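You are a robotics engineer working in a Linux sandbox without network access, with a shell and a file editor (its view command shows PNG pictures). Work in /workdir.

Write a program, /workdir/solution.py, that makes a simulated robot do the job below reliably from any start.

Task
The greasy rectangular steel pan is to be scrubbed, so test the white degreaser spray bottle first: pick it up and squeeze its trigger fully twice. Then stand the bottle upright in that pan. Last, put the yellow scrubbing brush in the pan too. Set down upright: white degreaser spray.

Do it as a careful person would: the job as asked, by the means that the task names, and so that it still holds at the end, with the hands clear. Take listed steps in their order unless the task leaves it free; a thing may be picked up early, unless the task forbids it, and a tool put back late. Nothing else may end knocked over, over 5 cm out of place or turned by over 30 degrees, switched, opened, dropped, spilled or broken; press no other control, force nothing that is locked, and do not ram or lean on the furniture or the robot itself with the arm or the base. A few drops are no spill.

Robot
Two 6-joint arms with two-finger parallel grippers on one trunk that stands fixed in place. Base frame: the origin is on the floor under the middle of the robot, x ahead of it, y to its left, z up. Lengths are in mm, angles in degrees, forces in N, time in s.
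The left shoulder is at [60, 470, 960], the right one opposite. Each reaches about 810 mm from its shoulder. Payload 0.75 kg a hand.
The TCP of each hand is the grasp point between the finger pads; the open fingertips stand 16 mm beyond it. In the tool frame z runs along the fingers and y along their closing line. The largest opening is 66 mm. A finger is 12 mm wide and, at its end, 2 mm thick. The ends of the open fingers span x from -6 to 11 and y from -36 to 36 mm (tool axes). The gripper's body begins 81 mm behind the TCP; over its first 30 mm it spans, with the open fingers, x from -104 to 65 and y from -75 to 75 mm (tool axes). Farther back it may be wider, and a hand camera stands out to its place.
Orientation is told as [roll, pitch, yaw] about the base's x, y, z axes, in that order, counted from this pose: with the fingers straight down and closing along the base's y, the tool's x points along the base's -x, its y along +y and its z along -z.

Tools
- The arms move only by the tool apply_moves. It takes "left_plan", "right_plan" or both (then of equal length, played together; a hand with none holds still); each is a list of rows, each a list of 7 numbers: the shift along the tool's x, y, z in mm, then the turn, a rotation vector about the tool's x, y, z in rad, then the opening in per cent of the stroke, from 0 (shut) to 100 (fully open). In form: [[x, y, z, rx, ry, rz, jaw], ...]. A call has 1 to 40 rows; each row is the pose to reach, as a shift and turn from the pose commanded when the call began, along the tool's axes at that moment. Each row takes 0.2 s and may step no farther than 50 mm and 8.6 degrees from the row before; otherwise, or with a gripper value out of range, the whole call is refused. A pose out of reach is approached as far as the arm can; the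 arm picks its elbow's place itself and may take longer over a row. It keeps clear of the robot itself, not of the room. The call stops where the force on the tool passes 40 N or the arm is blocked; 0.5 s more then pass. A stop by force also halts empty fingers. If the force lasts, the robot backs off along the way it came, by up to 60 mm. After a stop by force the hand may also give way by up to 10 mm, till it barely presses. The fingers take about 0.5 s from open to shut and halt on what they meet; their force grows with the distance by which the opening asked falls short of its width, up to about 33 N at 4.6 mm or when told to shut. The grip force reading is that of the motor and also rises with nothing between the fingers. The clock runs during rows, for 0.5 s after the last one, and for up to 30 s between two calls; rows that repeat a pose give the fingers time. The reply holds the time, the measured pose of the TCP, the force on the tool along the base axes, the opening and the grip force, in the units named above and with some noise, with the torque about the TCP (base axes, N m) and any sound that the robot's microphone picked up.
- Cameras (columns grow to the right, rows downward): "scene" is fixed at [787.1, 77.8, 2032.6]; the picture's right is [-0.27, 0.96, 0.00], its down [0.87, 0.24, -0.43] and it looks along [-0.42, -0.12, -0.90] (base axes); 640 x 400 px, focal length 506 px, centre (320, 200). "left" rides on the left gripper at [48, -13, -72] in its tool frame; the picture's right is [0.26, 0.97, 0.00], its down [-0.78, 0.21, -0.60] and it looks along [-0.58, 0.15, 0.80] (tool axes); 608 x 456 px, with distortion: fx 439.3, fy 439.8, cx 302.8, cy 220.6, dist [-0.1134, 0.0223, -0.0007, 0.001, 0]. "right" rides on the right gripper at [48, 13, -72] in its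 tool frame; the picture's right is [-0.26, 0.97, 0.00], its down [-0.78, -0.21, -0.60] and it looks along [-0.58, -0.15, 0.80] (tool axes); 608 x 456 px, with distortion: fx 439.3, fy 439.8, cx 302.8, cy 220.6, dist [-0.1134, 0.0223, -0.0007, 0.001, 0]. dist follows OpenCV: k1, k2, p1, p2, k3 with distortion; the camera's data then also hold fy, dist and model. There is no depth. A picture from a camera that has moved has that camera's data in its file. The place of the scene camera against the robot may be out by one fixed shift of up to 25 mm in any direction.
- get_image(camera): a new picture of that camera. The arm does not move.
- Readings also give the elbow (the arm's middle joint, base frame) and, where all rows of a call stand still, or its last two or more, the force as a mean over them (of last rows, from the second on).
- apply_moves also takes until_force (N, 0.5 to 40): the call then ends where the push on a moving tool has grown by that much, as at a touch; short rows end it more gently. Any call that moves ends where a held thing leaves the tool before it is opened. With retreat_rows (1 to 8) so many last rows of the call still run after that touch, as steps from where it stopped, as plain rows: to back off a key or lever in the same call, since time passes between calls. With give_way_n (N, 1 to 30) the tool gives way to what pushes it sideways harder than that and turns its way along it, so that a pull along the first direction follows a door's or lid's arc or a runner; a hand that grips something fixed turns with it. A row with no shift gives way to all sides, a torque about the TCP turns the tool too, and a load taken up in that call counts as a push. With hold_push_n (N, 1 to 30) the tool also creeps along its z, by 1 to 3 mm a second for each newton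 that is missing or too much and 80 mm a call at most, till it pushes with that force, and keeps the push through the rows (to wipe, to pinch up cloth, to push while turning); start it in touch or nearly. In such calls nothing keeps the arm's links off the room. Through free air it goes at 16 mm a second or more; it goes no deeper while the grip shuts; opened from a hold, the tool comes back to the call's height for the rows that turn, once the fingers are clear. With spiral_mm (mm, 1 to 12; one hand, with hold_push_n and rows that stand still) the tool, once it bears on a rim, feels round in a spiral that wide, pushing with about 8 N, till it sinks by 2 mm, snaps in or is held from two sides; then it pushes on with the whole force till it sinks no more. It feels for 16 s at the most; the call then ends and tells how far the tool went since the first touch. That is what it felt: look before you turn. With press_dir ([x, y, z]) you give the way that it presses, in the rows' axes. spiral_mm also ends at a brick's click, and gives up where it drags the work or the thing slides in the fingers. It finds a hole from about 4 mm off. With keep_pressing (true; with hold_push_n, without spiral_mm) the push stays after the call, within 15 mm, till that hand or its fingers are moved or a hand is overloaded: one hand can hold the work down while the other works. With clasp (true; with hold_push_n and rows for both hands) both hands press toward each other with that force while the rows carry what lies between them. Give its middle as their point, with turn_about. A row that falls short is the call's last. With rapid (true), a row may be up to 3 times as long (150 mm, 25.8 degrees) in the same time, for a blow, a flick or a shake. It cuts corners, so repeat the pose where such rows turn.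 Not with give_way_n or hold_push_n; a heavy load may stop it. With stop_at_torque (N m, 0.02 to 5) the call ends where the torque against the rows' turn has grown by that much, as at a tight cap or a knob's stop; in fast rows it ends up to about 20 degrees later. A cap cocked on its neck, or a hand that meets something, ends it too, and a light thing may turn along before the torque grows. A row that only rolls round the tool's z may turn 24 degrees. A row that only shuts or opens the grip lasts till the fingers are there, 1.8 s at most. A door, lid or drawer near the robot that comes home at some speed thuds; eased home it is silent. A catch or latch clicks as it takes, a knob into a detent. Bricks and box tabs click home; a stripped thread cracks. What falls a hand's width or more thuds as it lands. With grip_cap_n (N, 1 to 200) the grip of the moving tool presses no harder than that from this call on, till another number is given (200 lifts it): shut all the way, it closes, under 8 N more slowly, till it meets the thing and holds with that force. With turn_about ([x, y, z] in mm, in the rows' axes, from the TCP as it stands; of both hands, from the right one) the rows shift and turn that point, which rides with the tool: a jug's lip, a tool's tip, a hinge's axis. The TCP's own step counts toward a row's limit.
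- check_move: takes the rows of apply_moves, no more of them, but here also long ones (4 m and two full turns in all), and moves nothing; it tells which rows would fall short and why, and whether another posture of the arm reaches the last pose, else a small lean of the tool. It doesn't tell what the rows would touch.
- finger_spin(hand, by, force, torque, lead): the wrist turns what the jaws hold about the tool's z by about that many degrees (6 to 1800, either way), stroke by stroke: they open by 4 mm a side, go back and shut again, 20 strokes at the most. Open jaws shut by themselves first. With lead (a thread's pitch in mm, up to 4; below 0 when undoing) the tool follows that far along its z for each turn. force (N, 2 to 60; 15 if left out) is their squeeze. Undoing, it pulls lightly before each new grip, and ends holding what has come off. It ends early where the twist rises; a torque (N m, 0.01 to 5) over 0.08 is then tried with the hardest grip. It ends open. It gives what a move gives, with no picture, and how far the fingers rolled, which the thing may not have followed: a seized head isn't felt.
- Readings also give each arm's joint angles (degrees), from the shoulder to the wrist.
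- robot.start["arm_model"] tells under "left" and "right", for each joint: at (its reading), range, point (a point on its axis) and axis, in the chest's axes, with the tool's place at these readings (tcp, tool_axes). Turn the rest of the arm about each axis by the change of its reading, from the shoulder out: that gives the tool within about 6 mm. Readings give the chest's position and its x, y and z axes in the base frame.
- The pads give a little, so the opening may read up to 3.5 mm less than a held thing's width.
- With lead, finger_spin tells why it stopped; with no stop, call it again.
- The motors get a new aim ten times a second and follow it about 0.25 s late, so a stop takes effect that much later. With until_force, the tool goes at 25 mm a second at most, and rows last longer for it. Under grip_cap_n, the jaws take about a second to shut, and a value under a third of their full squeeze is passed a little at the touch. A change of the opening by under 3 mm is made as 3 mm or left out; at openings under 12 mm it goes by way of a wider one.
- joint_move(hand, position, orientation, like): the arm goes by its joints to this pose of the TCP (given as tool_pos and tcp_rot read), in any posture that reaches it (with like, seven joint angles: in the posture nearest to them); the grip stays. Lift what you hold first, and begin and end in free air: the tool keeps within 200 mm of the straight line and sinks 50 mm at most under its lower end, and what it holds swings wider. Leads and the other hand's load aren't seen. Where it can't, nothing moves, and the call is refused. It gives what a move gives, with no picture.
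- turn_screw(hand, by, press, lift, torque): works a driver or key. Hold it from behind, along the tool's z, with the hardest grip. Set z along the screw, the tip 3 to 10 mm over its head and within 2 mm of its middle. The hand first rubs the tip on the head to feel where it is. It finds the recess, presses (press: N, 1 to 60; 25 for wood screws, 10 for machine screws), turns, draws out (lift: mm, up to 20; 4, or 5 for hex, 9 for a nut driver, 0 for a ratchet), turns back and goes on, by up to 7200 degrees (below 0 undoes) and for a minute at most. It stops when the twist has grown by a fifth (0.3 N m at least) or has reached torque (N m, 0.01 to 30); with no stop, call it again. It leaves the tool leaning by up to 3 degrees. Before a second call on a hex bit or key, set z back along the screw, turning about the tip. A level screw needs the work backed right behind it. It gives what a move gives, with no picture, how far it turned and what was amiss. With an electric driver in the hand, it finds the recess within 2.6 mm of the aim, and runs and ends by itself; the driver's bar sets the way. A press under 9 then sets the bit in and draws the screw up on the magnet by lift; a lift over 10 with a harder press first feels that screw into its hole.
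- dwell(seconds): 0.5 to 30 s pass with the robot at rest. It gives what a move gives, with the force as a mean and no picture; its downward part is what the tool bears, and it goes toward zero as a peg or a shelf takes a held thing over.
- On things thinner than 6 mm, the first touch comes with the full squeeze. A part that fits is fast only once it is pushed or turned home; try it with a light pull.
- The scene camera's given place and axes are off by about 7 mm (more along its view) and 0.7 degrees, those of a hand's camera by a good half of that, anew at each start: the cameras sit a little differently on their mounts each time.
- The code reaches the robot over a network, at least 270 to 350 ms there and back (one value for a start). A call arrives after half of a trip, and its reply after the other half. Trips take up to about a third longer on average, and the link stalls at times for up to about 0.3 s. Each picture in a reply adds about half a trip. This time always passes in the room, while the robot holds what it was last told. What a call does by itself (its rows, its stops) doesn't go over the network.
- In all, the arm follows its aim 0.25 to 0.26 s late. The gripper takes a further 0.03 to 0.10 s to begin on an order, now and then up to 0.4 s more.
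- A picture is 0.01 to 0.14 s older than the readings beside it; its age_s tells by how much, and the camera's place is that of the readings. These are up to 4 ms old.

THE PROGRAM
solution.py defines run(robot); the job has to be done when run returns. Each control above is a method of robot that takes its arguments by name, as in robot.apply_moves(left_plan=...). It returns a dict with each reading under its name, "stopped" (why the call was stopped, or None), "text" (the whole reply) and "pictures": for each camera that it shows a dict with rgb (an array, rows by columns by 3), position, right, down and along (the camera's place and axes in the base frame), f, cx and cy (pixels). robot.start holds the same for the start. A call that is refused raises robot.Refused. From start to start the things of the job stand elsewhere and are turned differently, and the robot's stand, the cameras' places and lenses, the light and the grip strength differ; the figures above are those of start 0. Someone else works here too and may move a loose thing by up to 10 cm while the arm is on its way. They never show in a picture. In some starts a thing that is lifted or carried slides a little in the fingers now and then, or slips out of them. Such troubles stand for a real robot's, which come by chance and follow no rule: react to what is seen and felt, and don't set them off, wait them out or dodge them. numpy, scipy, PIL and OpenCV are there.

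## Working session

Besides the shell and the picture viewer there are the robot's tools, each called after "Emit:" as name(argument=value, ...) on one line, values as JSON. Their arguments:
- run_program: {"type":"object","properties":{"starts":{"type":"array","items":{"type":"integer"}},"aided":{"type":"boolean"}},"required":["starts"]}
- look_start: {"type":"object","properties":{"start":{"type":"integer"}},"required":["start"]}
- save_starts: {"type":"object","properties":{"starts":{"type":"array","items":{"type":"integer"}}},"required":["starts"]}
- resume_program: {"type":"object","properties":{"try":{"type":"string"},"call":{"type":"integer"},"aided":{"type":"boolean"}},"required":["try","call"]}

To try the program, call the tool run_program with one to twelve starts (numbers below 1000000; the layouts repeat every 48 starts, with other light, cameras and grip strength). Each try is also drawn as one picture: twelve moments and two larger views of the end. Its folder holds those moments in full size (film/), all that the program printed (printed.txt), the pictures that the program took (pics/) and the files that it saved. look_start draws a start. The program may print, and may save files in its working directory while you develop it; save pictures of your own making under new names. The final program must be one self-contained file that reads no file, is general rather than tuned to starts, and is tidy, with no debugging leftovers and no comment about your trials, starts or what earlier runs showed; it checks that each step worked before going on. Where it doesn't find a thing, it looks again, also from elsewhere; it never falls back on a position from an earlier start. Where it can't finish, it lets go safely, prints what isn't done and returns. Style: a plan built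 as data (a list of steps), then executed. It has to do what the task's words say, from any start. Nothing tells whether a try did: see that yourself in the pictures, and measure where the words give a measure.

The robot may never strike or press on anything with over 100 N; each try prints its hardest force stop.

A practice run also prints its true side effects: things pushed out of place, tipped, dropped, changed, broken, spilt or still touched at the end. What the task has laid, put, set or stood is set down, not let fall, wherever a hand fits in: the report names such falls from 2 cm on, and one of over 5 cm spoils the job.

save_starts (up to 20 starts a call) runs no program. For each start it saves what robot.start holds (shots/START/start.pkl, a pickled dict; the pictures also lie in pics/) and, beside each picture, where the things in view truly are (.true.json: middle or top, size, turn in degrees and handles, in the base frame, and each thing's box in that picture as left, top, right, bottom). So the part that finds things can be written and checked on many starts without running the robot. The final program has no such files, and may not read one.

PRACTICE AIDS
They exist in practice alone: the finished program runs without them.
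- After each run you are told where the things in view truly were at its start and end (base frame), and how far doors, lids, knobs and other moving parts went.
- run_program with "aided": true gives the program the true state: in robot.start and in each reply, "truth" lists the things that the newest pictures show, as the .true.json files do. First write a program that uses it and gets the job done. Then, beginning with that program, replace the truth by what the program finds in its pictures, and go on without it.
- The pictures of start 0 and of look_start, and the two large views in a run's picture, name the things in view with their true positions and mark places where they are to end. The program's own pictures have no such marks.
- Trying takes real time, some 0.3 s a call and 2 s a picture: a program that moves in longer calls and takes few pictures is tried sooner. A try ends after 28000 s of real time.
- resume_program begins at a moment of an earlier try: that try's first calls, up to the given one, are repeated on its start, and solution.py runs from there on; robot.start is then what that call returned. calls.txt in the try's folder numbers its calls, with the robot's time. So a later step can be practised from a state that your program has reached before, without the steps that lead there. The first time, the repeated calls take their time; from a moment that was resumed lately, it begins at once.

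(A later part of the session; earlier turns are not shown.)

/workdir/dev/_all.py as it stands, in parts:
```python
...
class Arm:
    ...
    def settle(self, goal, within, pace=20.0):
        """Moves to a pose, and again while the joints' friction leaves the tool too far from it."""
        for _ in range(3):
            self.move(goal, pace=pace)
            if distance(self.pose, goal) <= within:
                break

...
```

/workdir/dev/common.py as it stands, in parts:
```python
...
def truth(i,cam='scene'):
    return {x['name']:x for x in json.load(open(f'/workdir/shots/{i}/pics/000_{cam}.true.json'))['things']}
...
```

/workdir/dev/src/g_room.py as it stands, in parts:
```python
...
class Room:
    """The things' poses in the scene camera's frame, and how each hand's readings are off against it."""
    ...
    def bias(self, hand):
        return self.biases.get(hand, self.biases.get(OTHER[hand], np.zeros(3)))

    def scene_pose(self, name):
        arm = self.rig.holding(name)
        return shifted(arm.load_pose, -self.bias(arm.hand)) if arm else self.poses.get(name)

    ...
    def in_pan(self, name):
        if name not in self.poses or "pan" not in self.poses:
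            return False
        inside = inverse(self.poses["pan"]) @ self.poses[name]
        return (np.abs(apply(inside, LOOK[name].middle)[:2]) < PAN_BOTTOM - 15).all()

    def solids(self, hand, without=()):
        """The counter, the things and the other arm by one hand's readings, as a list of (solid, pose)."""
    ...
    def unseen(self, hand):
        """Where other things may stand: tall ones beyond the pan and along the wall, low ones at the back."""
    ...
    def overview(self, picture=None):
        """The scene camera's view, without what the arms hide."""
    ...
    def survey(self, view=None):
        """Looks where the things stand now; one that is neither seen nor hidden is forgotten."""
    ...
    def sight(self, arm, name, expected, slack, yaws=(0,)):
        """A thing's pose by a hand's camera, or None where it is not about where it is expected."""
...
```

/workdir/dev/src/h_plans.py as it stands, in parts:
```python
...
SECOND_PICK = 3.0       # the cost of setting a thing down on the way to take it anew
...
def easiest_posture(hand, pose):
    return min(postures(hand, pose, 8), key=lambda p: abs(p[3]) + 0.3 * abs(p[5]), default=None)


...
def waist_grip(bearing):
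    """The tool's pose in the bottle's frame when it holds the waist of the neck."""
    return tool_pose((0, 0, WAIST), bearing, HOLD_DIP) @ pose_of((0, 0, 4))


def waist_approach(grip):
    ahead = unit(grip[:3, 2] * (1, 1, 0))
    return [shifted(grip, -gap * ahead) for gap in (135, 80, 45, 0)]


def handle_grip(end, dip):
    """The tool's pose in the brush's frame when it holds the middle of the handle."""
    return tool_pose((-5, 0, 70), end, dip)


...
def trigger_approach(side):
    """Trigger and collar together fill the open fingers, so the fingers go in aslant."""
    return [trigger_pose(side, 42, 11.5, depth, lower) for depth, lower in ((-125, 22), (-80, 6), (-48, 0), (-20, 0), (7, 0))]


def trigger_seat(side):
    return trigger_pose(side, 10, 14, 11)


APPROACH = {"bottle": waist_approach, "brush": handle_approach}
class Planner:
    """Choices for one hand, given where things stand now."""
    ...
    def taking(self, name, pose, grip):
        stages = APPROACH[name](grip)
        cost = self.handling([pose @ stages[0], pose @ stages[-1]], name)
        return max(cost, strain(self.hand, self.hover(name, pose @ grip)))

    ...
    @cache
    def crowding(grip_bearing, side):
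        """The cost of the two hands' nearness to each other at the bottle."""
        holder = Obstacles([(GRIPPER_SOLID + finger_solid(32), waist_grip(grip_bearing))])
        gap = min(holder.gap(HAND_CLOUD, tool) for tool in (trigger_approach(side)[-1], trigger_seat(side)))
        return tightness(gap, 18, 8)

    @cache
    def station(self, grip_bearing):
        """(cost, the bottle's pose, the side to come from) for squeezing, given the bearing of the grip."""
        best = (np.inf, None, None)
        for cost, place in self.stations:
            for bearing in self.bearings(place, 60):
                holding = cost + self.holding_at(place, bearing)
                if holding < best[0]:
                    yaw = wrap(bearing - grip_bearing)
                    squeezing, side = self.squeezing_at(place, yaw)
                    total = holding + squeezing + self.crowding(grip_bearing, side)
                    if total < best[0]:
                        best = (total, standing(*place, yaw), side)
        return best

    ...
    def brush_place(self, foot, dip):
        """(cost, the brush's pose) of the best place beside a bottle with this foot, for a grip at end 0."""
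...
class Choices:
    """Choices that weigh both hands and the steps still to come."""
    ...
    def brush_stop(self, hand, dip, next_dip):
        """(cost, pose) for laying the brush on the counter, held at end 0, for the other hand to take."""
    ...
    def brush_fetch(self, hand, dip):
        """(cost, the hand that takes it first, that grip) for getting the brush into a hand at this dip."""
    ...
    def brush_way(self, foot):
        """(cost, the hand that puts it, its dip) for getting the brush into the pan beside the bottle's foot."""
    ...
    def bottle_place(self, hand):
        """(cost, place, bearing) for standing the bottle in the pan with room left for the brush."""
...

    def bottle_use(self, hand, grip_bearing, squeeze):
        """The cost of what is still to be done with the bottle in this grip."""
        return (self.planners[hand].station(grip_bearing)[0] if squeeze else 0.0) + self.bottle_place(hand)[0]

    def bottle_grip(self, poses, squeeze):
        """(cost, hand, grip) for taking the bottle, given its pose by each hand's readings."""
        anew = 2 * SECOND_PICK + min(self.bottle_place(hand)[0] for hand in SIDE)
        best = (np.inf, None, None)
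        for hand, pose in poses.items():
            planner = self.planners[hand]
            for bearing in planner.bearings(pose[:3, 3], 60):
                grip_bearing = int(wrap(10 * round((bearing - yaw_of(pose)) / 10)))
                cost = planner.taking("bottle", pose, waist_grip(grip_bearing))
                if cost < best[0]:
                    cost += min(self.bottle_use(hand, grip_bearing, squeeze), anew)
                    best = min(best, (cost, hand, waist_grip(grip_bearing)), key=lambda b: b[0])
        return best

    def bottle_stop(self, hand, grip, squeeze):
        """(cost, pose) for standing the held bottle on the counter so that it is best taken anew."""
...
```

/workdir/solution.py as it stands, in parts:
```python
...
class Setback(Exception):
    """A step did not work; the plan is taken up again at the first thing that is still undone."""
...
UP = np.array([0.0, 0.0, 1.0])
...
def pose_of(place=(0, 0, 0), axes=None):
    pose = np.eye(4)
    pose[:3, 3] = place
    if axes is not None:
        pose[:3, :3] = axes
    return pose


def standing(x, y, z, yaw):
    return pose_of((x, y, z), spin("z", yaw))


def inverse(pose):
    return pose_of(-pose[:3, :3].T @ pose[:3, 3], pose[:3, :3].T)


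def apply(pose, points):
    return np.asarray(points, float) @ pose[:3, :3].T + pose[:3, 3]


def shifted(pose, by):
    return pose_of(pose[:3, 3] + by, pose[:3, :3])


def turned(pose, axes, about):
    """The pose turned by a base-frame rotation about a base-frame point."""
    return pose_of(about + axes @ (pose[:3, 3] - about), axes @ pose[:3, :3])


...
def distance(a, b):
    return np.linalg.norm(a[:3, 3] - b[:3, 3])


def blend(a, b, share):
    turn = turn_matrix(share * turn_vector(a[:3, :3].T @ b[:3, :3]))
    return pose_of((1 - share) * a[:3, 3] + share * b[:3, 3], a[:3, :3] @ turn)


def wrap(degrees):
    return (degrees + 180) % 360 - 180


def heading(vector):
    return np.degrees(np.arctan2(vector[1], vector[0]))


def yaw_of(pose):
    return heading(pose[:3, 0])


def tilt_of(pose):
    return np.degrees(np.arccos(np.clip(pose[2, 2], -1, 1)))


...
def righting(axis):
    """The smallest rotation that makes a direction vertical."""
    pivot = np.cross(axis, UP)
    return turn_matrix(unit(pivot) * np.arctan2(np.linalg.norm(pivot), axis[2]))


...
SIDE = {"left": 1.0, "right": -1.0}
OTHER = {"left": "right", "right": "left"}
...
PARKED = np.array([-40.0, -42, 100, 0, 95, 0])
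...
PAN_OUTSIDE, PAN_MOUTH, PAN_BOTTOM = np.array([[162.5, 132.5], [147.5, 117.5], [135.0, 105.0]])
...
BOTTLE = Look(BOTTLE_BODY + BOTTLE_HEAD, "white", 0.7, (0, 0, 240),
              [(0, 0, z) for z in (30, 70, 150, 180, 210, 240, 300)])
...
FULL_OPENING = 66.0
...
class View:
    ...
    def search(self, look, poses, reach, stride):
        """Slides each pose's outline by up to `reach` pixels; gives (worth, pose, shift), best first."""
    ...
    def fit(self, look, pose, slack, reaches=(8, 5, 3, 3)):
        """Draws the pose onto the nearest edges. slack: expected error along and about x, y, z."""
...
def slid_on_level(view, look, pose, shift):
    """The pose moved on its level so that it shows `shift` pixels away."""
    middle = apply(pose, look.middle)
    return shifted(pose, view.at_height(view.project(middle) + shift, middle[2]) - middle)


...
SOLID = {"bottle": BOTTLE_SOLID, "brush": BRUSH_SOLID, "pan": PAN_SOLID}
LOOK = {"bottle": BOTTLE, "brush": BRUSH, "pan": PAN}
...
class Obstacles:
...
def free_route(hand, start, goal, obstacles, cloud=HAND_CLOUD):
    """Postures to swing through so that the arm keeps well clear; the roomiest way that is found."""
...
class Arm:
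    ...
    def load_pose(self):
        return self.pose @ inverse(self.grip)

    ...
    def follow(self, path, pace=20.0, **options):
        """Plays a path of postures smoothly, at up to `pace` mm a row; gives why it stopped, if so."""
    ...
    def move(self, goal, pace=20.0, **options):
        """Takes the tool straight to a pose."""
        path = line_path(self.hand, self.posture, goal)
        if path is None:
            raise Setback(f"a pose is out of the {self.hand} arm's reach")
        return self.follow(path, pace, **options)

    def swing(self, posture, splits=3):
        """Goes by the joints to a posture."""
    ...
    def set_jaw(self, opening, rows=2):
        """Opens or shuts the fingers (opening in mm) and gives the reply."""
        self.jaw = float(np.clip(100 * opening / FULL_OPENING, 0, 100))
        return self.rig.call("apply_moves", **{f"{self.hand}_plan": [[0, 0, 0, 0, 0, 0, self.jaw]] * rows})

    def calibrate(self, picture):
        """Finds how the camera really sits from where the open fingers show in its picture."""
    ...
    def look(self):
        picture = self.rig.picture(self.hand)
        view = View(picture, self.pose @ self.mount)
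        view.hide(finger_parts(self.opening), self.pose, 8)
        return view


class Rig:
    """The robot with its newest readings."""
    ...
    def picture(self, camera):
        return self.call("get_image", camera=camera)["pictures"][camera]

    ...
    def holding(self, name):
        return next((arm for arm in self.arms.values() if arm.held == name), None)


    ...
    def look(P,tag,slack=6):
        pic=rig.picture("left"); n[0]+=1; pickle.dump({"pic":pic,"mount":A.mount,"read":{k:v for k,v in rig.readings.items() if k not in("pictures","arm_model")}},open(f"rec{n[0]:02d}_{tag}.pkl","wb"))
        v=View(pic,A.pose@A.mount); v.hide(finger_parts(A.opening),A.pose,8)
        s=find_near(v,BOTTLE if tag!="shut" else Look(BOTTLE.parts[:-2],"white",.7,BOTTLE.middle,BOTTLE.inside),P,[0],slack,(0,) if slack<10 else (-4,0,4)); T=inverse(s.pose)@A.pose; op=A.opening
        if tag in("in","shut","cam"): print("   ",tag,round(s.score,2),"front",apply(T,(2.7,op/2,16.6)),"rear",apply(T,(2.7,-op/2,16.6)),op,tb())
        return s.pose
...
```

```bash
cd /workdir/dev; cat > src/i_skills.py <<'EOF'
# ---------------------------------------------------------------- skills

HELD_WIDTH = {"bottle": (27.0, 42.0), "brush": (19.0, 33.0)}
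PULLED_WIDTH = (44.0, 51.2)     # of collar and trigger together when the trigger is at its stop
MOVED = 25.0                    # a thing seen this far from where it was has been moved


def upright(pose, about):
    """The pose without its tilt, turned about a point of the thing."""
    return turned(pose, righting(pose[:3, 2]), apply(pose, about))


class Skills:
    def __init__(self, rig, room):
        self.rig, self.room = rig, room

    # -- getting about

    def route(self, arm, goal, join, roomy):
        fields = [Obstacles(self.room.solids(arm.hand)), Obstacles(self.room.unseen(arm.hand))]
        return free_route(arm.hand, arm.posture, goal, fields, arm.cloud, join, roomy)

    def withdraw(self, arm):
        """Opens an empty hand and takes it back out the way it went in."""
        way, arm.way_out = arm.way_out, []
        if arm.jaw < 100:
            arm.set_jaw(FULL_OPENING, 3)
        if way:
            arm.move(*way, pace=12)

    def travel(self, arm, goal):
        """Takes an empty hand to a posture."""
        self.withdraw(arm)
        if goal is None:
            raise Setback(f"a pose is out of the {arm.hand} arm's reach")
        if np.abs(goal - arm.posture).max() > 3:
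            for leg in self.route(arm, goal, joint_path, 50):
                arm.swing(leg[-1])

    def park(self):
        """Takes the empty hands out to the sides, the one that is farther out first."""
        empty = [arm for arm in self.rig.arms.values() if not arm.held]
        for arm in empty:
            self.withdraw(arm)
        for arm in sorted(empty, key=lambda a: -SIDE[a.hand] * a.pose[1, 3]):
            self.travel(arm, PARKED)

    def carry(self, arm, goal):
        """Takes the hand with its load to a pose; the bottle stays upright all the way."""
        posture = easiest_posture(arm.hand, goal)
        if posture is None:
            raise Setback(f"a pose is out of the {arm.hand} arm's reach")
        for leg in self.route(arm, posture, level_path if arm.held == "bottle" else joint_path, 32):
            arm.follow(leg, 18)
        arm.settle(goal, 4, 12)

    # -- coming close to a thing

    def sight_again(self, arm, name, expected, slack):
        """The thing's pose by the hand's camera; it looks a second time, more widely, before giving up."""
        yaws = (-12, 0, 12) if slack > MOVED else (0,)
        pose = self.room.sight(arm, name, expected, slack, yaws)
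        if pose is None:
            pose = self.room.sight(arm, name, expected, slack + 20, (-24, -12, 0, 12, 24))
        if pose is None:
            raise Setback(f"the {arm.hand} hand's camera doesn't see the {name}")
        return pose

    def close_in(self, arm, name, pose, stages):
        """From the first stage on to the last, each time by a new look at the thing; gives its pose."""
        for k, stage in enumerate(stages[1:], 1):
            arm.way_out = [pose @ earlier for earlier in stages[k - 1::-1]]
            arm.move(pose @ stage, pace=max(5.0, 14.0 - 3 * k))
            seen = self.sight_again(arm, name, pose, 10)
            if np.linalg.norm(apply(seen, LOOK[name].middle) - apply(pose, LOOK[name].middle)) > MOVED:
                raise Setback(f"the {name} has moved")
            pose = seen
        return pose

    # -- taking and setting down

    def pick(self, arm, name, grip):
        room, stages, middle = self.room, APPROACH[name](grip), LOOK[name].middle
        planned = room.poses[name]
        self.travel(arm, easiest_posture(arm.hand, room.pose(name, arm.hand) @ stages[0]))
        room.survey()
        if name not in room.poses or distance(room.poses[name], planned) > MOVED:
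            raise Setback(f"the {name} has been moved")
        pose = self.sight_again(arm, name, room.pose(name, arm.hand), 45)
        arm.move(pose @ stages[0])
        pose = self.close_in(arm, name, self.sight_again(arm, name, pose, 12), stages)
        if distance(arm.pose, pose @ grip) > 3:
            arm.move(pose @ grip, pace=5)
        room.biases[arm.hand] = apply(pose, middle) - apply(room.poses[name], middle)
        arm.set_jaw(HELD_WIDTH[name][1], 1)
        arm.set_jaw(0, 3)
        if not HELD_WIDTH[name][0] < arm.opening < HELD_WIDTH[name][1]:
            raise Setback(f"the fingers missed the {name}")
        arm.grip = inverse(upright(pose, grip[:3, 3])) @ arm.pose
        arm.held, way_out, arm.way_out = name, arm.way_out, []
        high = room.in_pan(name) or name == "brush"
        del room.poses[name]
        arm.way_out = [shifted(way_out[-1], 30 * UP)]
        arm.settle(Planner(room, arm.hand).hover(name, arm.pose) if high else shifted(arm.pose, 55 * UP), 8, 10)
        arm.way_out = []

    def touch_down(self, arm, goal):
        """Lowers the load toward a pose of the tool until it sinks no more; gives how high above it that is."""
        top, stalls = arm.pose, 0
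        height = top[2, 3] - goal[2, 3]
        while stalls < 2:
            above = arm.pose[2, 3] - goal[2, 3]
            if above < -35:
                raise Setback(f"the {arm.held} meets no ground")
            step = 6.0 if stalls or above < 36 else min(22.0, above - 24)
            aim = blend(goal, top, max(above - step, 0) / height)
            arm.move(shifted(aim, min(above - step, 0) * UP), pace=8)
            stalls = stalls + 1 if above - (arm.pose[2, 3] - goal[2, 3]) < 0.35 * step else 0
        return arm.pose[2, 3] - goal[2, 3]

    def set_down(self, arm, pose):
        """From above a pose of the thing: lowers it till it stands, lets go and draws back."""
        room, name, top = self.room, arm.held, arm.pose
        if self.touch_down(arm, pose @ arm.grip) > 45:
            arm.move(top, pace=10)
            raise Setback(f"the {name} met something on its way down")
        rest = arm.load_pose
        level = pose[2, 3] - room.bias(arm.hand)[2]
        room.poses[name] = standing(*(rest[:2, 3] - room.bias(arm.hand)[:2]), level, yaw_of(rest))
        arm.held = None
        arm.move(arm.pose)
        arm.set_jaw(arm.opening + 8, 2)
        if name == "bottle":
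            arm.way_out = [rest @ stage for stage in waist_approach(arm.grip)[-2::-1]]
        else:
            arm.way_out = [shifted(arm.pose, 30 * UP), top]
        self.withdraw(arm)

    def put_on_counter(self, arm, pose):
        if pose is None:
            raise Setback(f"there is no free place on the counter for the {arm.held}")
        self.carry(arm, shifted(pose @ arm.grip, 60 * UP))
        self.set_down(arm, pose)

    def put_in_pan(self, arm, pose):
        """Holds the thing above its place, looks how it stands to the pan, and sets it down."""
        room, name = self.room, arm.held
        inside = inverse(room.pose("pan", arm.hand)) @ pose
        self.carry(arm, Planner(room, arm.hand).hover(name, pose @ arm.grip))
        for _ in range(3):
            room.check_over_pan(arm)
            pose = room.pose("pan", arm.hand) @ inside
            hover = Planner(room, arm.hand).hover(name, pose @ arm.grip)
            off = distance(arm.pose, hover)
            if off > 2 * MOVED:
                raise Setback("the pan has been moved")
            if off > 3:
                arm.settle(hover, 3, 10)
            if off < 10:
                break
        self.set_down(arm, pose)

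    # -- the trigger

    def reach_for_trigger(self, arm, side):
        """Brings an empty hand up to the trigger of the bottle in the other hand; gives the bottle's pose."""
        stages = trigger_approach(side)[:-1]
        pose = self.room.pose("bottle", arm.hand)
        self.travel(arm, easiest_posture(arm.hand, pose @ stages[0]))
        pose = self.sight_again(arm, "bottle", pose, 45)
        arm.move(pose @ stages[0])
        pose = self.close_in(arm, "bottle", self.sight_again(arm, "bottle", pose, 12), stages)
        middle = BOTTLE.middle
        self.room.biases[arm.hand] = apply(pose, middle) - apply(self.room.scene_pose("bottle"), middle)
        return pose

    def pull_trigger(self, arm, side, pose):
        """One stroke, from the hand's last stage and back to it; gives the bottle's pose and the width reached."""
        stages = trigger_approach(side)
        pose = self.close_in(arm, "bottle", pose, stages[-2:])
        arm.way_out = [pose @ stage for stage in stages[::-1]]
        arm.move(pose @ trigger_seat(side), pace=5)
        arm.set_jaw(0, 5)
        width = arm.opening
        arm.set_jaw(FULL_OPENING, 3)
        arm.move(*arm.way_out[:2], pace=5)
        arm.way_out = arm.way_out[2:]
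        return width

EOF
cat > src/j_job.py <<'EOF'
# ---------------------------------------------------------------- the job

class Job:
    """The steps' actions, and what has been achieved so far."""

    def __init__(self, robot):
        self.rig = Rig(robot)
        self.room = Room(self.rig)
        self.skills = Skills(self.rig, self.room)
        self.squeezes = 0
        self.at_trigger = None          # the side from which the free hand stands ready at the trigger
        self.looked_over = False

    def knows(self, *names):
        return all(self.room.scene_pose(name) is not None for name in names)

    def holds(self, name):
        return self.rig.holding(name) is not None

    def begin(self):
        pictures = self.rig.robot.start["pictures"]
        for hand, arm in self.rig.arms.items():
            arm.calibrate(pictures[hand])
        self.room.survey(self.room.overview(pictures["scene"]))
        self.skills.park()
        self.room.poses.clear()

    def find_things(self):
        self.skills.park()
        for _ in range(2):
            self.room.survey()
            if self.knows(*SOLID):
                return
        raise Setback("not seen: " + ", ".join(name for name in SOLID if not self.knows(name)))

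    def take_bottle(self):
        poses = {hand: self.room.pose("bottle", hand) for hand in SIDE}
        _, hand, grip = Choices(self.room).bottle_grip(poses, self.squeezes < 2)
        if hand is None:
            raise Setback("no hand can reach the bottle")
        self.clear_for(hand)
        self.skills.pick(self.rig.arms[hand], "bottle", grip)

    def clear_for(self, hand):
        other = self.rig.arms[OTHER[hand]]
        self.skills.travel(other, PARKED)

    def regrips_bottle(self, choices, arm):
        """Stands the bottle on the counter, to be taken anew, if this grip is bad for what is to come."""
        squeeze = self.squeezes < 2
        cost = choices.bottle_use(arm.hand, grip_bearing(arm.grip), squeeze)
        if cost < choices.cost_anew():
            return False
        anew, pose = choices.bottle_stop(arm.hand, arm.grip, squeeze)
        if cost < anew:
            return False
        self.skills.put_on_counter(arm, pose)
        return True

    def present_trigger(self):
        holder, choices = self.rig.holding("bottle"), Choices(self.room)
        if self.regrips_bottle(choices, holder):
            return
        _, station, side = choices.planners[holder.hand].station(grip_bearing(holder.grip))
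        self.skills.carry(holder, station @ holder.grip)
        self.skills.reach_for_trigger(self.rig.other(holder), side)
        self.at_trigger = side

    def squeeze(self):
        arm = self.rig.other(self.rig.holding("bottle"))
        pose = self.skills.sight_again(arm, "bottle", self.room.pose("bottle", arm.hand), 10)
        width = self.skills.pull_trigger(arm, self.at_trigger, pose)
        if not PULLED_WIDTH[0] < width < PULLED_WIDTH[1]:
            raise Setback("the trigger did not go all the way")
        self.squeezes += 1

    def stand_bottle(self):
        self.at_trigger = None
        self.skills.park()
        self.room.survey()
        arm, choices = self.rig.holding("bottle"), Choices(self.room)
        if self.regrips_bottle(choices, arm):
            return
        _, place, bearing = choices.bottle_place(arm.hand)
        self.skills.put_in_pan(arm, standing(*place, bearing - heading(arm.grip[:3, 2])))
        self.check("bottle")

    def take_brush(self):
        choices = Choices(self.room)
        _, hand, dip = choices.brush_way(self.room.poses["bottle"][:3, 3])
        if hand is None:
            raise Setback("no hand can bring the brush into the pan")
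        _, first, grip = choices.brush_fetch(hand, dip)
        self.clear_for(first)
        arm = self.rig.arms[first]
        self.skills.pick(arm, "brush", grip)
        self.brush_plan = (hand, dip, grip)

    def lay_brush(self):
        arm, choices = self.rig.holding("brush"), Choices(self.room)
        hand, dip, grip = self.brush_plan
        own_dip = round(-np.degrees(np.arcsin(grip[2, 2])))
        as_held = handle_grip(0, own_dip) @ inverse(grip)
        if arm.hand != hand:
            self.skills.put_on_counter(arm, choices.brush_stop(arm.hand, own_dip, dip)[1] @ as_held)
            return
        pose = choices.planners[hand].brush_place(self.room.pose("bottle", hand)[:3, 3], dip)[1]
        if pose is None:
            raise Setback("there is no room for the brush in the pan")
        self.skills.put_in_pan(arm, pose @ as_held)

    def check(self, name):
        self.skills.park()
        self.room.survey()

    def look_over(self):
        self.skills.park()
        self.room.survey()
        self.looked_over = True

    def recover(self):
        self.at_trigger = None
        self.skills.park()
        self.room.survey()


@dataclass(frozen=True)
class Step:
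    words: str
    done: object        # tells from the job's state whether the step is behind it
    action: object


def bottle_stands(job):
    return job.squeezes >= 2 and job.room.in_pan("bottle")


PLAN = [
    Step("find the pan, the bottle and the brush", lambda job: job.knows(*SOLID), Job.find_things),
    Step("pick up the bottle", lambda job: job.holds("bottle") or bottle_stands(job), Job.take_bottle),
    Step("bring the free hand to the trigger", lambda job: job.at_trigger or job.squeezes >= 2, Job.present_trigger),
    Step("squeeze the trigger fully", lambda job: job.squeezes >= 1, Job.squeeze),
    Step("squeeze the trigger fully again", lambda job: job.squeezes >= 2, Job.squeeze),
    Step("stand the bottle upright in the pan", bottle_stands, Job.stand_bottle),
    Step("pick up the brush", lambda job: job.holds("brush") or job.room.in_pan("brush"), Job.take_brush),
    Step("put the brush in the pan", lambda job: job.room.in_pan("brush"), Job.lay_brush),
    Step("take the hands clear and look the work over", lambda job: job.looked_over, Job.look_over),
]
MOST_ACTIONS, MOST_SETBACKS = 40, 6


def run(robot):
    job = Job(robot)
    job.begin()
    setbacks = 0
    for _ in range(MOST_ACTIONS):
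        step = next((step for step in PLAN if not step.done(job)), None)
        if step is None:
            print("The job is done.")
            return
        print(step.words)
        try:
            step.action(job)
        except Setback as setback:
            print(f"  setback: {setback}")
            setbacks += 1
            if setbacks > MOST_SETBACKS:
                break
            try:
                job.recover()
            except Setback as setback:
                print(f"  setback: {setback}")
    print("Not done:", "; ".join(step.words for step in PLAN if not step.done(job)))
EOF
python - <<'EOF'
s=open('src/h_plans.py').read()
s=s.replace('''def waist_approach(grip):''','''def grip_bearing(grip):
    return int(wrap(10 * round(heading(grip[:3, 2]) / 10)))


def waist_approach(grip):''')
s=s.replace('''    def bottle_grip(self, poses, squeeze):
        """(cost, hand, grip) for taking the bottle, given its pose by each hand's readings."""
        anew = 2 * SECOND_PICK + min(self.bottle_place(hand)[0] for hand in SIDE)
''','''    def cost_anew(self):
        """About what is still to be done with the bottle costs if it is first set down and taken anew."""
        return 2 * SECOND_PICK + min(self.bottle_place(hand)[0] for hand in SIDE)

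    def bottle_grip(self, poses, squeeze):
        """(cost, hand, grip) for taking the bottle, given its pose by each hand's readings."""
''')
s=s.replace('''                grip_bearing = int(wrap(10 * round((bearing - yaw_of(pose)) / 10)))
                cost = planner.taking("bottle", pose, waist_grip(grip_bearing))
                if cost < best[0]:
                    cost += min(self.bottle_use(hand, grip_bearing, squeeze), anew)
                    best = min(best, (cost, hand, waist_grip(grip_bearing)), key=lambda b: b[0])''','''                grip = waist_grip(grip_bearing(waist_grip(bearing - yaw_of(pose))))
                cost = planner.taking("bottle", pose, grip)
                if cost < best[0]:
                    cost += min(self.bottle_use(hand, grip_bearing(grip), squeeze), self.cost_anew())
                    best = min(best, (cost, hand, grip), key=lambda b: b[0])''')
s=s.replace('def crowding(grip_bearing, side)','def crowding(held_at, side)').replace('waist_grip(grip_bearing))])','waist_grip(held_at))])')
s=s.replace('def station(self, grip_bearing)','def station(self, held_at)').replace('wrap(bearing - grip_bearing)','wrap(bearing - held_at)').replace('self.crowding(grip_bearing, side)','self.crowding(held_at, side)')
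s=s.replace('def bottle_use(self, hand, grip_bearing, squeeze)','def bottle_use(self, hand, held_at, squeeze)').replace('station(grip_bearing)[0] if','station(held_at)[0] if')
open('src/h_plans.py','w').write(s)
s=open('src/g_room.py').read()
s=s.rstrip()+'''

    def check_over_pan(self, arm):
        """Corrects a hand's bias by how what it holds stands to the pan in the scene camera's picture."""
        name, view = arm.held, self.overview()
        expected = self.scene_pose(name)
        found = view.search(LOOK[name], [expected], 14, 1)
        pose = slid_on_level(view, LOOK[name], expected, found[0][2])
        held = view.fit(LOOK[name], pose, np.array([15, 15, 3, 3, 3, 5]), (5, 3, 3))
        self.survey(view)
        if "pan" not in self.poses:
            raise Setback("the pan is no longer seen")
        if held.score > 0.6 and held.seen > 0.45:
            self.biases[arm.hand] = self.bias(arm.hand) + (expected - held.pose)[:3, 3] * (1, 1, 0)
        return held


'''
open('src/g_room.py','w').write(s)
EOF
cat > harness.py <<'EOF'

# ======== dev harness ========
import pickle as _pk, time as _time, traceback as _tb, functools as _ft
np.set_printoptions(suppress=True,precision=1,linewidth=220)
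_N={'pan':'steam pan','bottle':'white degreaser spray','brush':'scrubbing brush'}
class _D: truth={}; n=0; calls=0; job=None; trig=None; fresh=set()
def _tp(t):
    if 'degreaser' in t['name']:
        return standing(*t['centre'][:2],t['foot_top_z'][0],t['yaw']+180)@pose_of((-6.5,0,0))
    return standing(*t['centre'][:2],t['foot_top_z'][0],t['yaw'])
def _ts(name):
    t=_D.truth.get(_N[name])
    if not t: return '?'
    P=_tp(t); s=f"true {P[:3,3]} yaw {yaw_of(P):.0f} tilt {t.get('tilt')}"
    if name!='pan' and _N['pan'] in _D.truth:
        L=inverse(_tp(_D.truth[_N['pan']]))@P
        if (abs(L[:2,3])<PAN_OUTSIDE).all(): s+=f" inpan {L[:3,3]}"
    return s
def _take(rep):
    tr=rep.get('truth')
    if tr:
        for t in (tr['things'] if isinstance(tr,dict) else tr): _D.truth[t['name']]=t
def _log(*a): print(f"   [{_D.calls} t{_D.job.rig.readings.get('time_s',0):.0f}]",*a)
_call=Rig.call
def _c(self,name,**k):
    real=self.robot
    class P:
        Refused=real.Refused
        def __getattr__(s,n):
            def f(**kk):
                _D.calls+=1; rep=getattr(real,n)(**kk); _take(rep)
                extra=[l for l in rep["text"].split("\n") if l.strip() and not l.startswith(("left_","right_","chest","time","left joints","right joints","truth","pictures","taken"))]
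                if extra: _log("TEXT",n,[e[:160] for e in extra])
                return rep
            return f
    self.robot=P()
    try: return _call(self,name,**k)
    finally: self.robot=real
Rig.call=_c
_pic=Rig.picture
def _p(self,cam):
    p=_pic(self,cam); _D.n+=1; room=_D.job.room
    q=dict(p); q['rgb']=cv2.imencode('.png',np.asarray(p['rgb'],np.uint8))[1]
    _D.rec={"pic":q,"cam":cam,"call":_D.calls,"read":{k:v for k,v in self.readings.items() if k not in("pictures","arm_model")},"truth":dict(_D.truth),
      "mount":{h:a.mount for h,a in self.arms.items()},"held":{h:(a.held,a.grip) for h,a in self.arms.items()},"poses":dict(room.poses),"biases":dict(room.biases),"camera_error":room.camera_error,"fits":[]}
    _D.recname=f"rec{_D.n:02d}_{cam}.pkl"; _save(); return p
def _save(): _pk.dump(_D.rec,open(_D.recname,'wb'))
Rig.picture=_p
_fn=find_near
def find_near(view,look,expected,*a,**k):
    s=_fn(view,look,expected,*a,**k); name=next((n for n in LOOK if LOOK[n] is look),'?')
    _D.rec['fits'].append((name,expected,None if s is None else s.pose,a)); _save()
    if s is None: _log(f"#{_D.n} {name} none")
    else:
        arm=_D.job.rig.arms[_D.rec['cam']]; L=inverse(s.pose)@arm.pose
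        _log(f"#{_D.n} {_D.rec['cam'][0]} {name} sc {s.score:.2f} seen {s.seen:.2f} col {s.colour:.2f} d",apply(s.pose,look.middle)-apply(expected,look.middle),f"dyaw {wrap(yaw_of(s.pose)-yaw_of(expected)):.0f} tilt {tilt_of(s.pose):.1f} tcp",L[:3,3])
    return s
def _wrap(cls,name,after,before=None):
    f=getattr(cls,name)
    def g(self,*a,**k):
        if before: before(self,*a,**k)
        r=f(self,*a,**k); after(self,r,*a,**k); return r
    setattr(cls,name,g)
def _surv(room,r,*a,**k):
    out=[]
    for n in SOLID:
        t=_D.truth.get(_N[n])
        if n in room.poses: out.append(f"{n} {room.poses[n][:3,3].round()} {yaw_of(room.poses[n]):.0f}"+(f" err {(room.poses[n]-_tp(t))[:2,3]}" if t else ""))
        elif not room.rig.holding(n): out.append(n+" MISSING")
    _log(f"#{_D.n} survey",*out)
_wrap(Room,'survey',_surv)
_wrap(Room,'check_over_pan',lambda room,h,arm:_log("over pan",h and f"sc {h.score:.2f} seen {h.seen:.2f}","bias",room.bias(arm.hand),"believed",(inverse(room.poses['pan'])@room.scene_pose(arm.held))[:3,3],_ts(arm.held)))
def _peek(name):
    if AIDED_PEEK and _D.truth: _D.job.rig.picture('scene'); return _ts(name)
    return ''
_wrap(Skills,'pick',lambda sk,r,arm,name,grip:_log("picked",arm.hand,name,"open",arm.opening,"grip",arm.grip[:3,3],"bias",sk.room.bias(arm.hand),_peek(name)),lambda sk,arm,name,grip:_log("pick",arm.hand,name,f"bearing {heading(grip[:3,2]):.0f} dip {-np.degrees(np.arcsin(grip[2,2])):.0f}"))
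_wrap(Skills,'touch_down',lambda sk,r,arm,goal:_log(f"touch {r:.1f} xy",(arm.pose-goal)[:2,3],"open",arm.opening,_peek(arm.held)))
_wrap(Skills,'carry',lambda sk,r,arm,goal:_log("carried to",arm.load_pose[:3,3],f"yaw {yaw_of(arm.load_pose):.0f} err {distance(arm.pose,goal):.1f} open",arm.opening,"q",arm.posture.round()))
def _jaw(arm,r,opening,rows=2):
    if opening==0 and _D.job.rig.other(arm).held=='bottle':
        _log("SHUT",arm.opening,_peek('bottle'),"trigger",_D.truth.get('degreaser trigger',{}).get('now'))
_wrap(Arm,'set_jaw',_jaw)
_wrap(Arm,'calibrate',lambda arm,r,p:r<0.7 and print("   calibrate",arm.hand,round(r,2)))
_wrap(Skills,'route',lambda sk,r,arm,*a:len(r)>1 and _log("route",arm.hand,len(r),"legs"))
_ji=Job.__init__
def _i(self,robot): _D.job=self; _take(robot.start); _ji(self,robot)
Job.__init__=_i
_run=run
def run(robot):
    try: _run(robot)
    except Exception: print(_tb.format_exc()[-1500:])
    print("END calls",_D.calls,"pics",_D.n,"t",_D.job.rig.readings.get('time_s'),"cpu",round(_time.process_time()))
AIDED_PEEK=True
EOF
cat > mk.sh <<'EOF'
#!/bin/bash
cd /workdir/dev; if [ "$1" = final ]; then cat src/*.py > ../solution.py; else cat src/*.py harness.py > ../solution.py; fi; python -m pyflakes ../solution.py 2>/dev/null; python -c "import ast;ast.parse(open('/workdir/solution.py').read())"
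EOF
chmod +x mk.sh; ./mk.sh
```

```text
(no output)
```

Emit:
run_program(starts=[40], aided=true)

```text
start 40: the program ran to its end; ended at 258 s after 117 calls; force stops 0; side effects: none; picture: runs/018_start40/film.png
truly, at the start (base frame, mm): white degreaser spray middle [559.0, -227.0, 1010.0], turned 168.0 degrees; gastro pan top [373.0, 69.0, 859.0], turned -84.0 degrees; scrubbing brush middle [414.0, -245.0, 897.0], turned 51.0 degrees; steam pan middle [373.0, 69.0, 905.0], turned -84.0 degrees; baked-on ramekin middle [483.0, -650.0, 878.0], turned -90.0 degrees; stock pot lid middle [713.0, 40.0, 1069.0], turned 0.0 degrees
truly, at the end (base frame, mm): white degreaser spray middle [410.0, 142.0, 1014.0], turned 173.0 degrees; degreaser trigger middle [443.0, 138.0, 1124.0], turned to -0.0 degrees (shut 0.0, open 22.0); gastro pan top [373.0, 69.0, 859.0], turned -84.0 degrees; scrubbing brush middle [380.0, -11.0, 901.0], turned -7.0 degrees; steam pan middle [373.0, 69.0, 905.0], turned -84.0 degrees; baked-on ramekin middle [483.0, -650.0, 878.0], turned -90.0 degrees
truly, parts that move: utensil drawer slides from 0 (shut) to 400 (open) mm: 0 at the start, 0 to 0 on the way, 0 at the end; degreaser trigger turns from 0 (shut) to 22 (open) degrees: -0 at the start, -0 to 22 on the way, -0 at the end; dish soap pump slides from 0 (shut) to 20 (open) mm: -0 at the start, -0 to -0 on the way, -0 at the end
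 [-0.9  1.1  0.5] dyaw -0 tilt 3.1 tcp [ 14.7  -1.6 266. ]
   [45 t101] TEXT apply_moves ['heard: click']
   [46 t104] SHUT 49.3 true [320.5  64.5 981. ] yaw 33 tilt 1 inpan [ -1.  -52.6 126. ] trigger 22.0
stand the bottle upright in the pan
   [52 t122] #20 survey brush [ 418. -242.  855.] 51 err [4.5 3.1] pan [380.  75. 855.] 96 err [6.7 6. ]
   [54 t134] carried to [407.7 130.3 993.3] yaw -10 err 0.4 open 32.5 q [ 64.  31.  62.  51. -18. -52.]
   [55 t134] #21 survey brush [ 418. -242.  855.] 51 err [4.5 3.1] pan [380.  75. 855.] 96 err [6.7 6. ]
   [55 t134] over pan sc 0.67 seen 0.50 bias [ -6.3 -17.9   2. ] believed [ 69.3 -41.5 136.3] true [402.6 140.9 994. ] yaw -8 tilt 2 inpan [-68.4  36.9 139. ]
   [72 t165] touch -2.3 xy [ 1.6 -2.2] open 32.5 true [397.6 139.9 858. ] yaw -8 tilt 2 inpan [-67.9  31.8   3. ]
   [78 t179] #23 survey bottle [413. 148. 859.] -11 err [9.7 5.6] brush [ 418. -242.  855.] 51 err [4.5 3.1] pan [380.  75. 855.] 96 err [6.7 6. ]
pick up the brush
   [78 t179] pick right brush bearing 0 dip 74
   [80 t184] #24 survey bottle [413. 148. 859.] -11 err [9.7 5.6] brush [ 418. -242.  855.] 51 err [4.5 3.1] pan [380.  75. 855.] 96 err [6.7 6. ]
   [81 t184] #25 r brush sc 0.96 seen 0.77 col 1.00 d [ 0.2 22.1  2.3] dyaw 1 tilt 2.6 tcp [-81.9  -7.9 162.5]
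   [83 t188] #26 r brush sc 0.95 seen 0.70 col 1.00 d [ 0.2 -0.5 -1.4] dyaw -0 tilt 2.9 tcp [-67.8  -0.2 162.7]
   [85 t191] #27 r brush sc 0.96 seen 0.56 col 1.00 d [ 2.  -1.5 -1.4] dyaw -0 tilt 2.5 tcp [-27.8   3.7 121.1]
   [87 t195] #28 r brush sc 0.87 seen 0.50 col 1.00 d [ 0.4 -4.1 -1. ] dyaw -0 tilt 3.3 tcp [-2.7  2.5 70.2]
   [92 t206] picked right brush open 21.7 grip [-5.4  0.8 69.2] bias [-3.5 -1.9  0.6] true [ 416. -247.  987.] yaw 50 tilt 1
put the brush in the pan
   [94 t214] carried to [ 393.1   19.2 1012.2] yaw -10 err 3.3 open 21.7 q [ 63.  28.  51. -19.  77.  74.]
   [95 t214] #30 survey bottle [413. 148. 859.] -11 err [9.7 5.6] pan [380.  75. 855.] 96 err [6.7 6. ]
   [95 t214] over pan sc 0.93 seen 0.35 bias [-3.5 -1.9  0.6] believed [-55.4 -11.4 156.7] true [388.  12. 993.] yaw -12 tilt 18 inpan [ 58.3   9.  138. ]
   [111 t244] touch -4.2 xy [1.2 0.4] open 21.7 true [384.   6. 859.] yaw -10 tilt 0 inpan [63.8  4.4  4. ]
take the hands clear and look the work over
   [117 t257] #32 survey bottle [413. 148. 859.] -11 err [9.7 5.6] brush [383.  -6. 859.] -7 err [3.3 5. ] pan [380.  75. 855.] 96 err [6.7 6. ]
The job is done.
END calls 117 pics 32 t 256.9 cpu 20
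```

View /workdir/runs/018_start40/film.png

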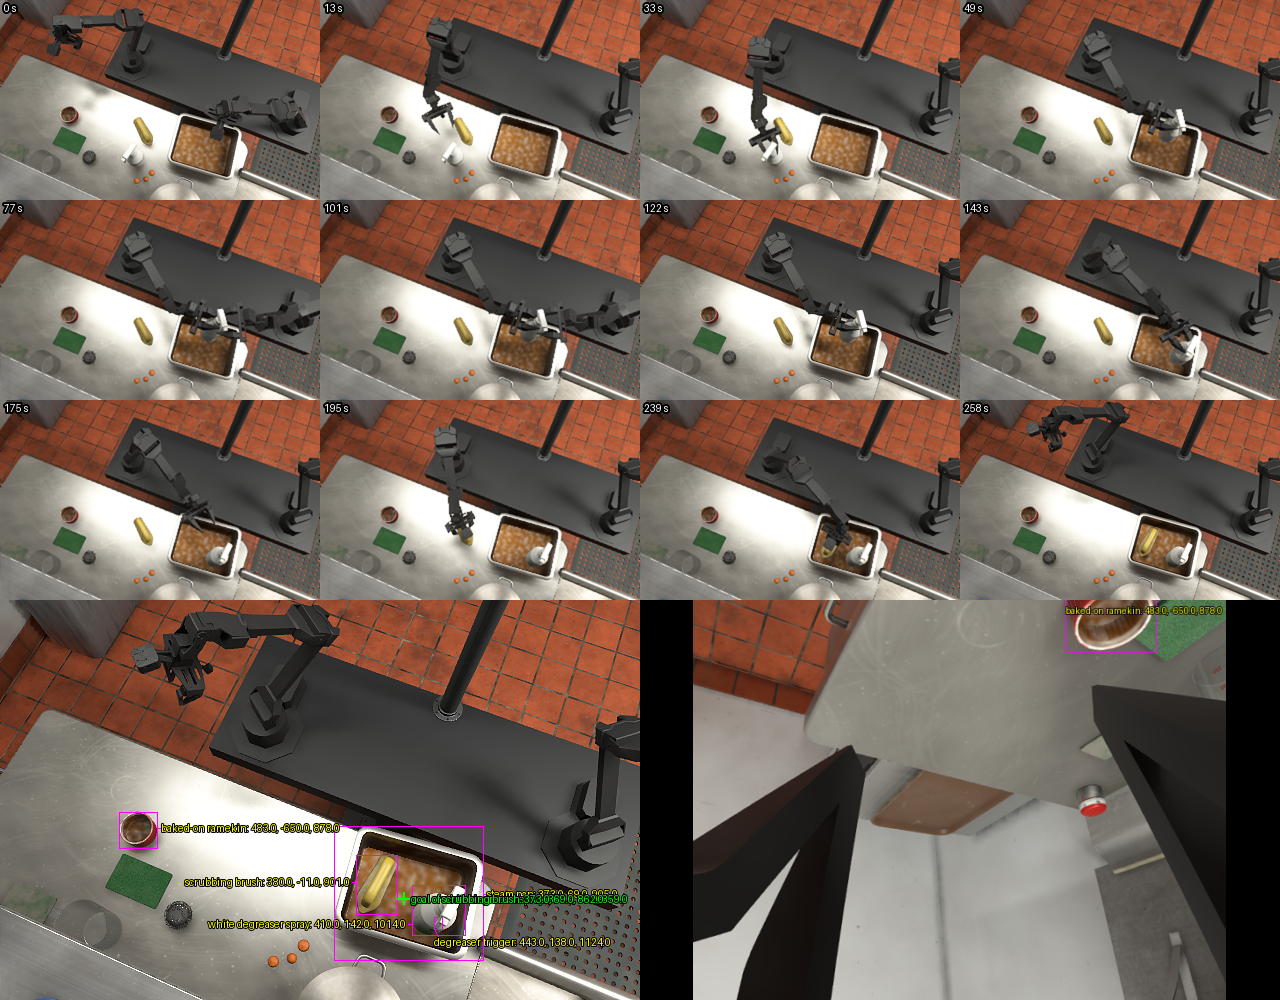

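```bash
cd /workdir/dev; head -32 ../runs/018_start40/printed.txt | cut -c1-200; du -sh ../runs/018_start40; df -h /workdir | tail -1; python - <<'EOF'
s=open('harness.py').read()
s=s.replace("def _tp(t):","""_print=print
def print(*a):
    with open('log.txt','a') as f: _print(*a,file=f)
    t=' '.join(map(str,a))
    if 'setback' in t or t.startswith(('END','Not done','Traceback')) or 'Error' in t: _print(t[:1500] if 'Error' in t else t[:110])
def _tp(t):""",1)
open('harness.py','w').write(s)
EOF
./mk.sh
```

```text
   [0 t0] #0 survey bottle [ 560. -223.  855.] -14 err [7.2 2.2] brush [ 419. -242.  855.] 51 err [4.7 2.8] pan [379.  75. 855.] 96 err [6.5 5.9]
find the pan, the bottle and the brush
   [3 t6] #1 survey bottle [ 560. -223.  855.] -13 err [7.1 2.3] brush [ 418. -242.  855.] 51 err [4.5 3.1] pan [380.  75. 855.] 96 err [6.7 6. ]
pick up the bottle
   [3 t6] pick right bottle bearing 60 dip -8
   [5 t13] #2 survey bottle [ 560. -223.  855.] -13 err [7.1 2.3] brush [ 418. -242.  855.] 51 err [4.5 3.1] pan [380.  75. 855.] 96 err [6.7 6. ]
   [6 t13] #3 r bottle sc 0.52 seen 0.41 col 1.00 d [  3.4 -19.6  11.5] dyaw -2 tilt 0.6 tcp [-71.6 -97.5 205.4]
   [8 t17] #4 r bottle sc 0.58 seen 0.45 col 1.00 d [-0.4 -0.1 -0.7] dyaw -0 tilt 0.8 tcp [ -65.1 -112.3  215. ]
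   [10 t20] #5 r bottle sc 0.59 seen 0.42 col 1.00 d [-2.8 -0.2 -3.3] dyaw 1 tilt 1.2 tcp [-35.2 -65.8 220.9]
   [12 t24] #6 r bottle sc 0.56 seen 0.57 col 1.00 d [-0.6  1.3 -1.7] dyaw -0 tilt 1.4 tcp [-19.3 -36.  217.3]
   [14 t28] #7 r bottle sc 0.54 seen 0.41 col 1.00 d [-2.5  0.7 -3.8] dyaw -0 tilt 1.5 tcp [  3.6   2.7 219.6]
   [19 t36] picked right bottle open 32.5 grip [  2.4   2.7 214.2] bias [ -3. -18.   2.] true [ 553.6 -225.8  902. ] yaw -11 tilt 1
bring the free hand to the trigger
   [19 t36] route right 2 legs
   [22 t51] carried to [331.2  50.7 990.8] yaw 30 err 2.1 open 32.5 q [ 50.  14.  88. -64. -45.  62.]
   [24 t53] #9 l bottle sc 0.76 seen 0.40 col 1.00 d [ -2.9   3.1 -12.9] dyaw 4 tilt 2.7 tcp [112.5  86.1 292. ]
   [26 t56] #10 l bottle sc 0.68 seen 0.41 col 1.00 d [-0.6  2.3  0.4] dyaw -0 tilt 3.2 tcp [102.2  94.4 279.5]
   [28 t59] #11 l bottle sc 0.74 seen 0.54 col 1.00 d [-0.9 -0.7  1.9] dyaw -0 tilt 3.2 tcp [ 71.1  61.5 286.3]
   [30 t62] #12 l bottle sc 0.62 seen 0.52 col 1.00 d [-1.4  0.3  0.8] dyaw -0 tilt 3.2 tcp [ 50.   37.7 281.9]
   [32 t66] #13 l bottle sc 0.60 seen 0.57 col 0.87 d [-1.3 -0.4  0.9] dyaw -0 tilt 3.3 tcp [ 32.4  16.8 268.6]
squeeze the trigger fully
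   [33 t66] #14 l bottle sc 0.62 seen 0.56 col 0.90 d [-0.   0.4 -0. ] dyaw 3 tilt 3.3 tcp [ 32.2  16.4 268.6]
   [35 t69] #15 l bottle sc 0.65 seen 0.45 col 0.60 d [-0.9  0.9 -0.4] dyaw 0 tilt 3.5 tcp [ 13.7  -2.6 265.9]
   [37 t77] TEXT apply_moves ['heard: click']
   [38 t80] SHUT 48.6 true [320.5  64.5 982. ] yaw 33 tilt 1 inpan [ -1.  -52.6 127. ] trigger 22.0
squeeze the trigger fully again
   [41 t90] #17 l bottle sc 0.68 seen 0.57 col 0.76 d [ 0.2  0.1 -0.4] dyaw 3 tilt 2.9 tcp [ 30.6  14.8 272.5]
   [43 t93] #18 l bottle sc 0.71 seen 0.47 col 0.58 d [-0.9  1.1  0.5] dyaw -0 tilt 3.1 tcp [ 14.7  -1.6 266. ]
   [45 t101] TEXT apply_moves ['heard: click']
   [46 t104] SHUT 49.3 true [320.5  64.5 981. ] yaw 33 tilt 1 inpan [ -1.  -52.6 126. ] trigger 22.0
stand the bottle upright in the pan
   [52 t122] #20 survey brush [ 418. -242.  855.] 51 err [4.5 3.1] pan [380.  75. 855.] 96 err [6.7 6. ]
30M	../runs/018_start40
/dev/vda        252G  2.0G   80G   3% /
```

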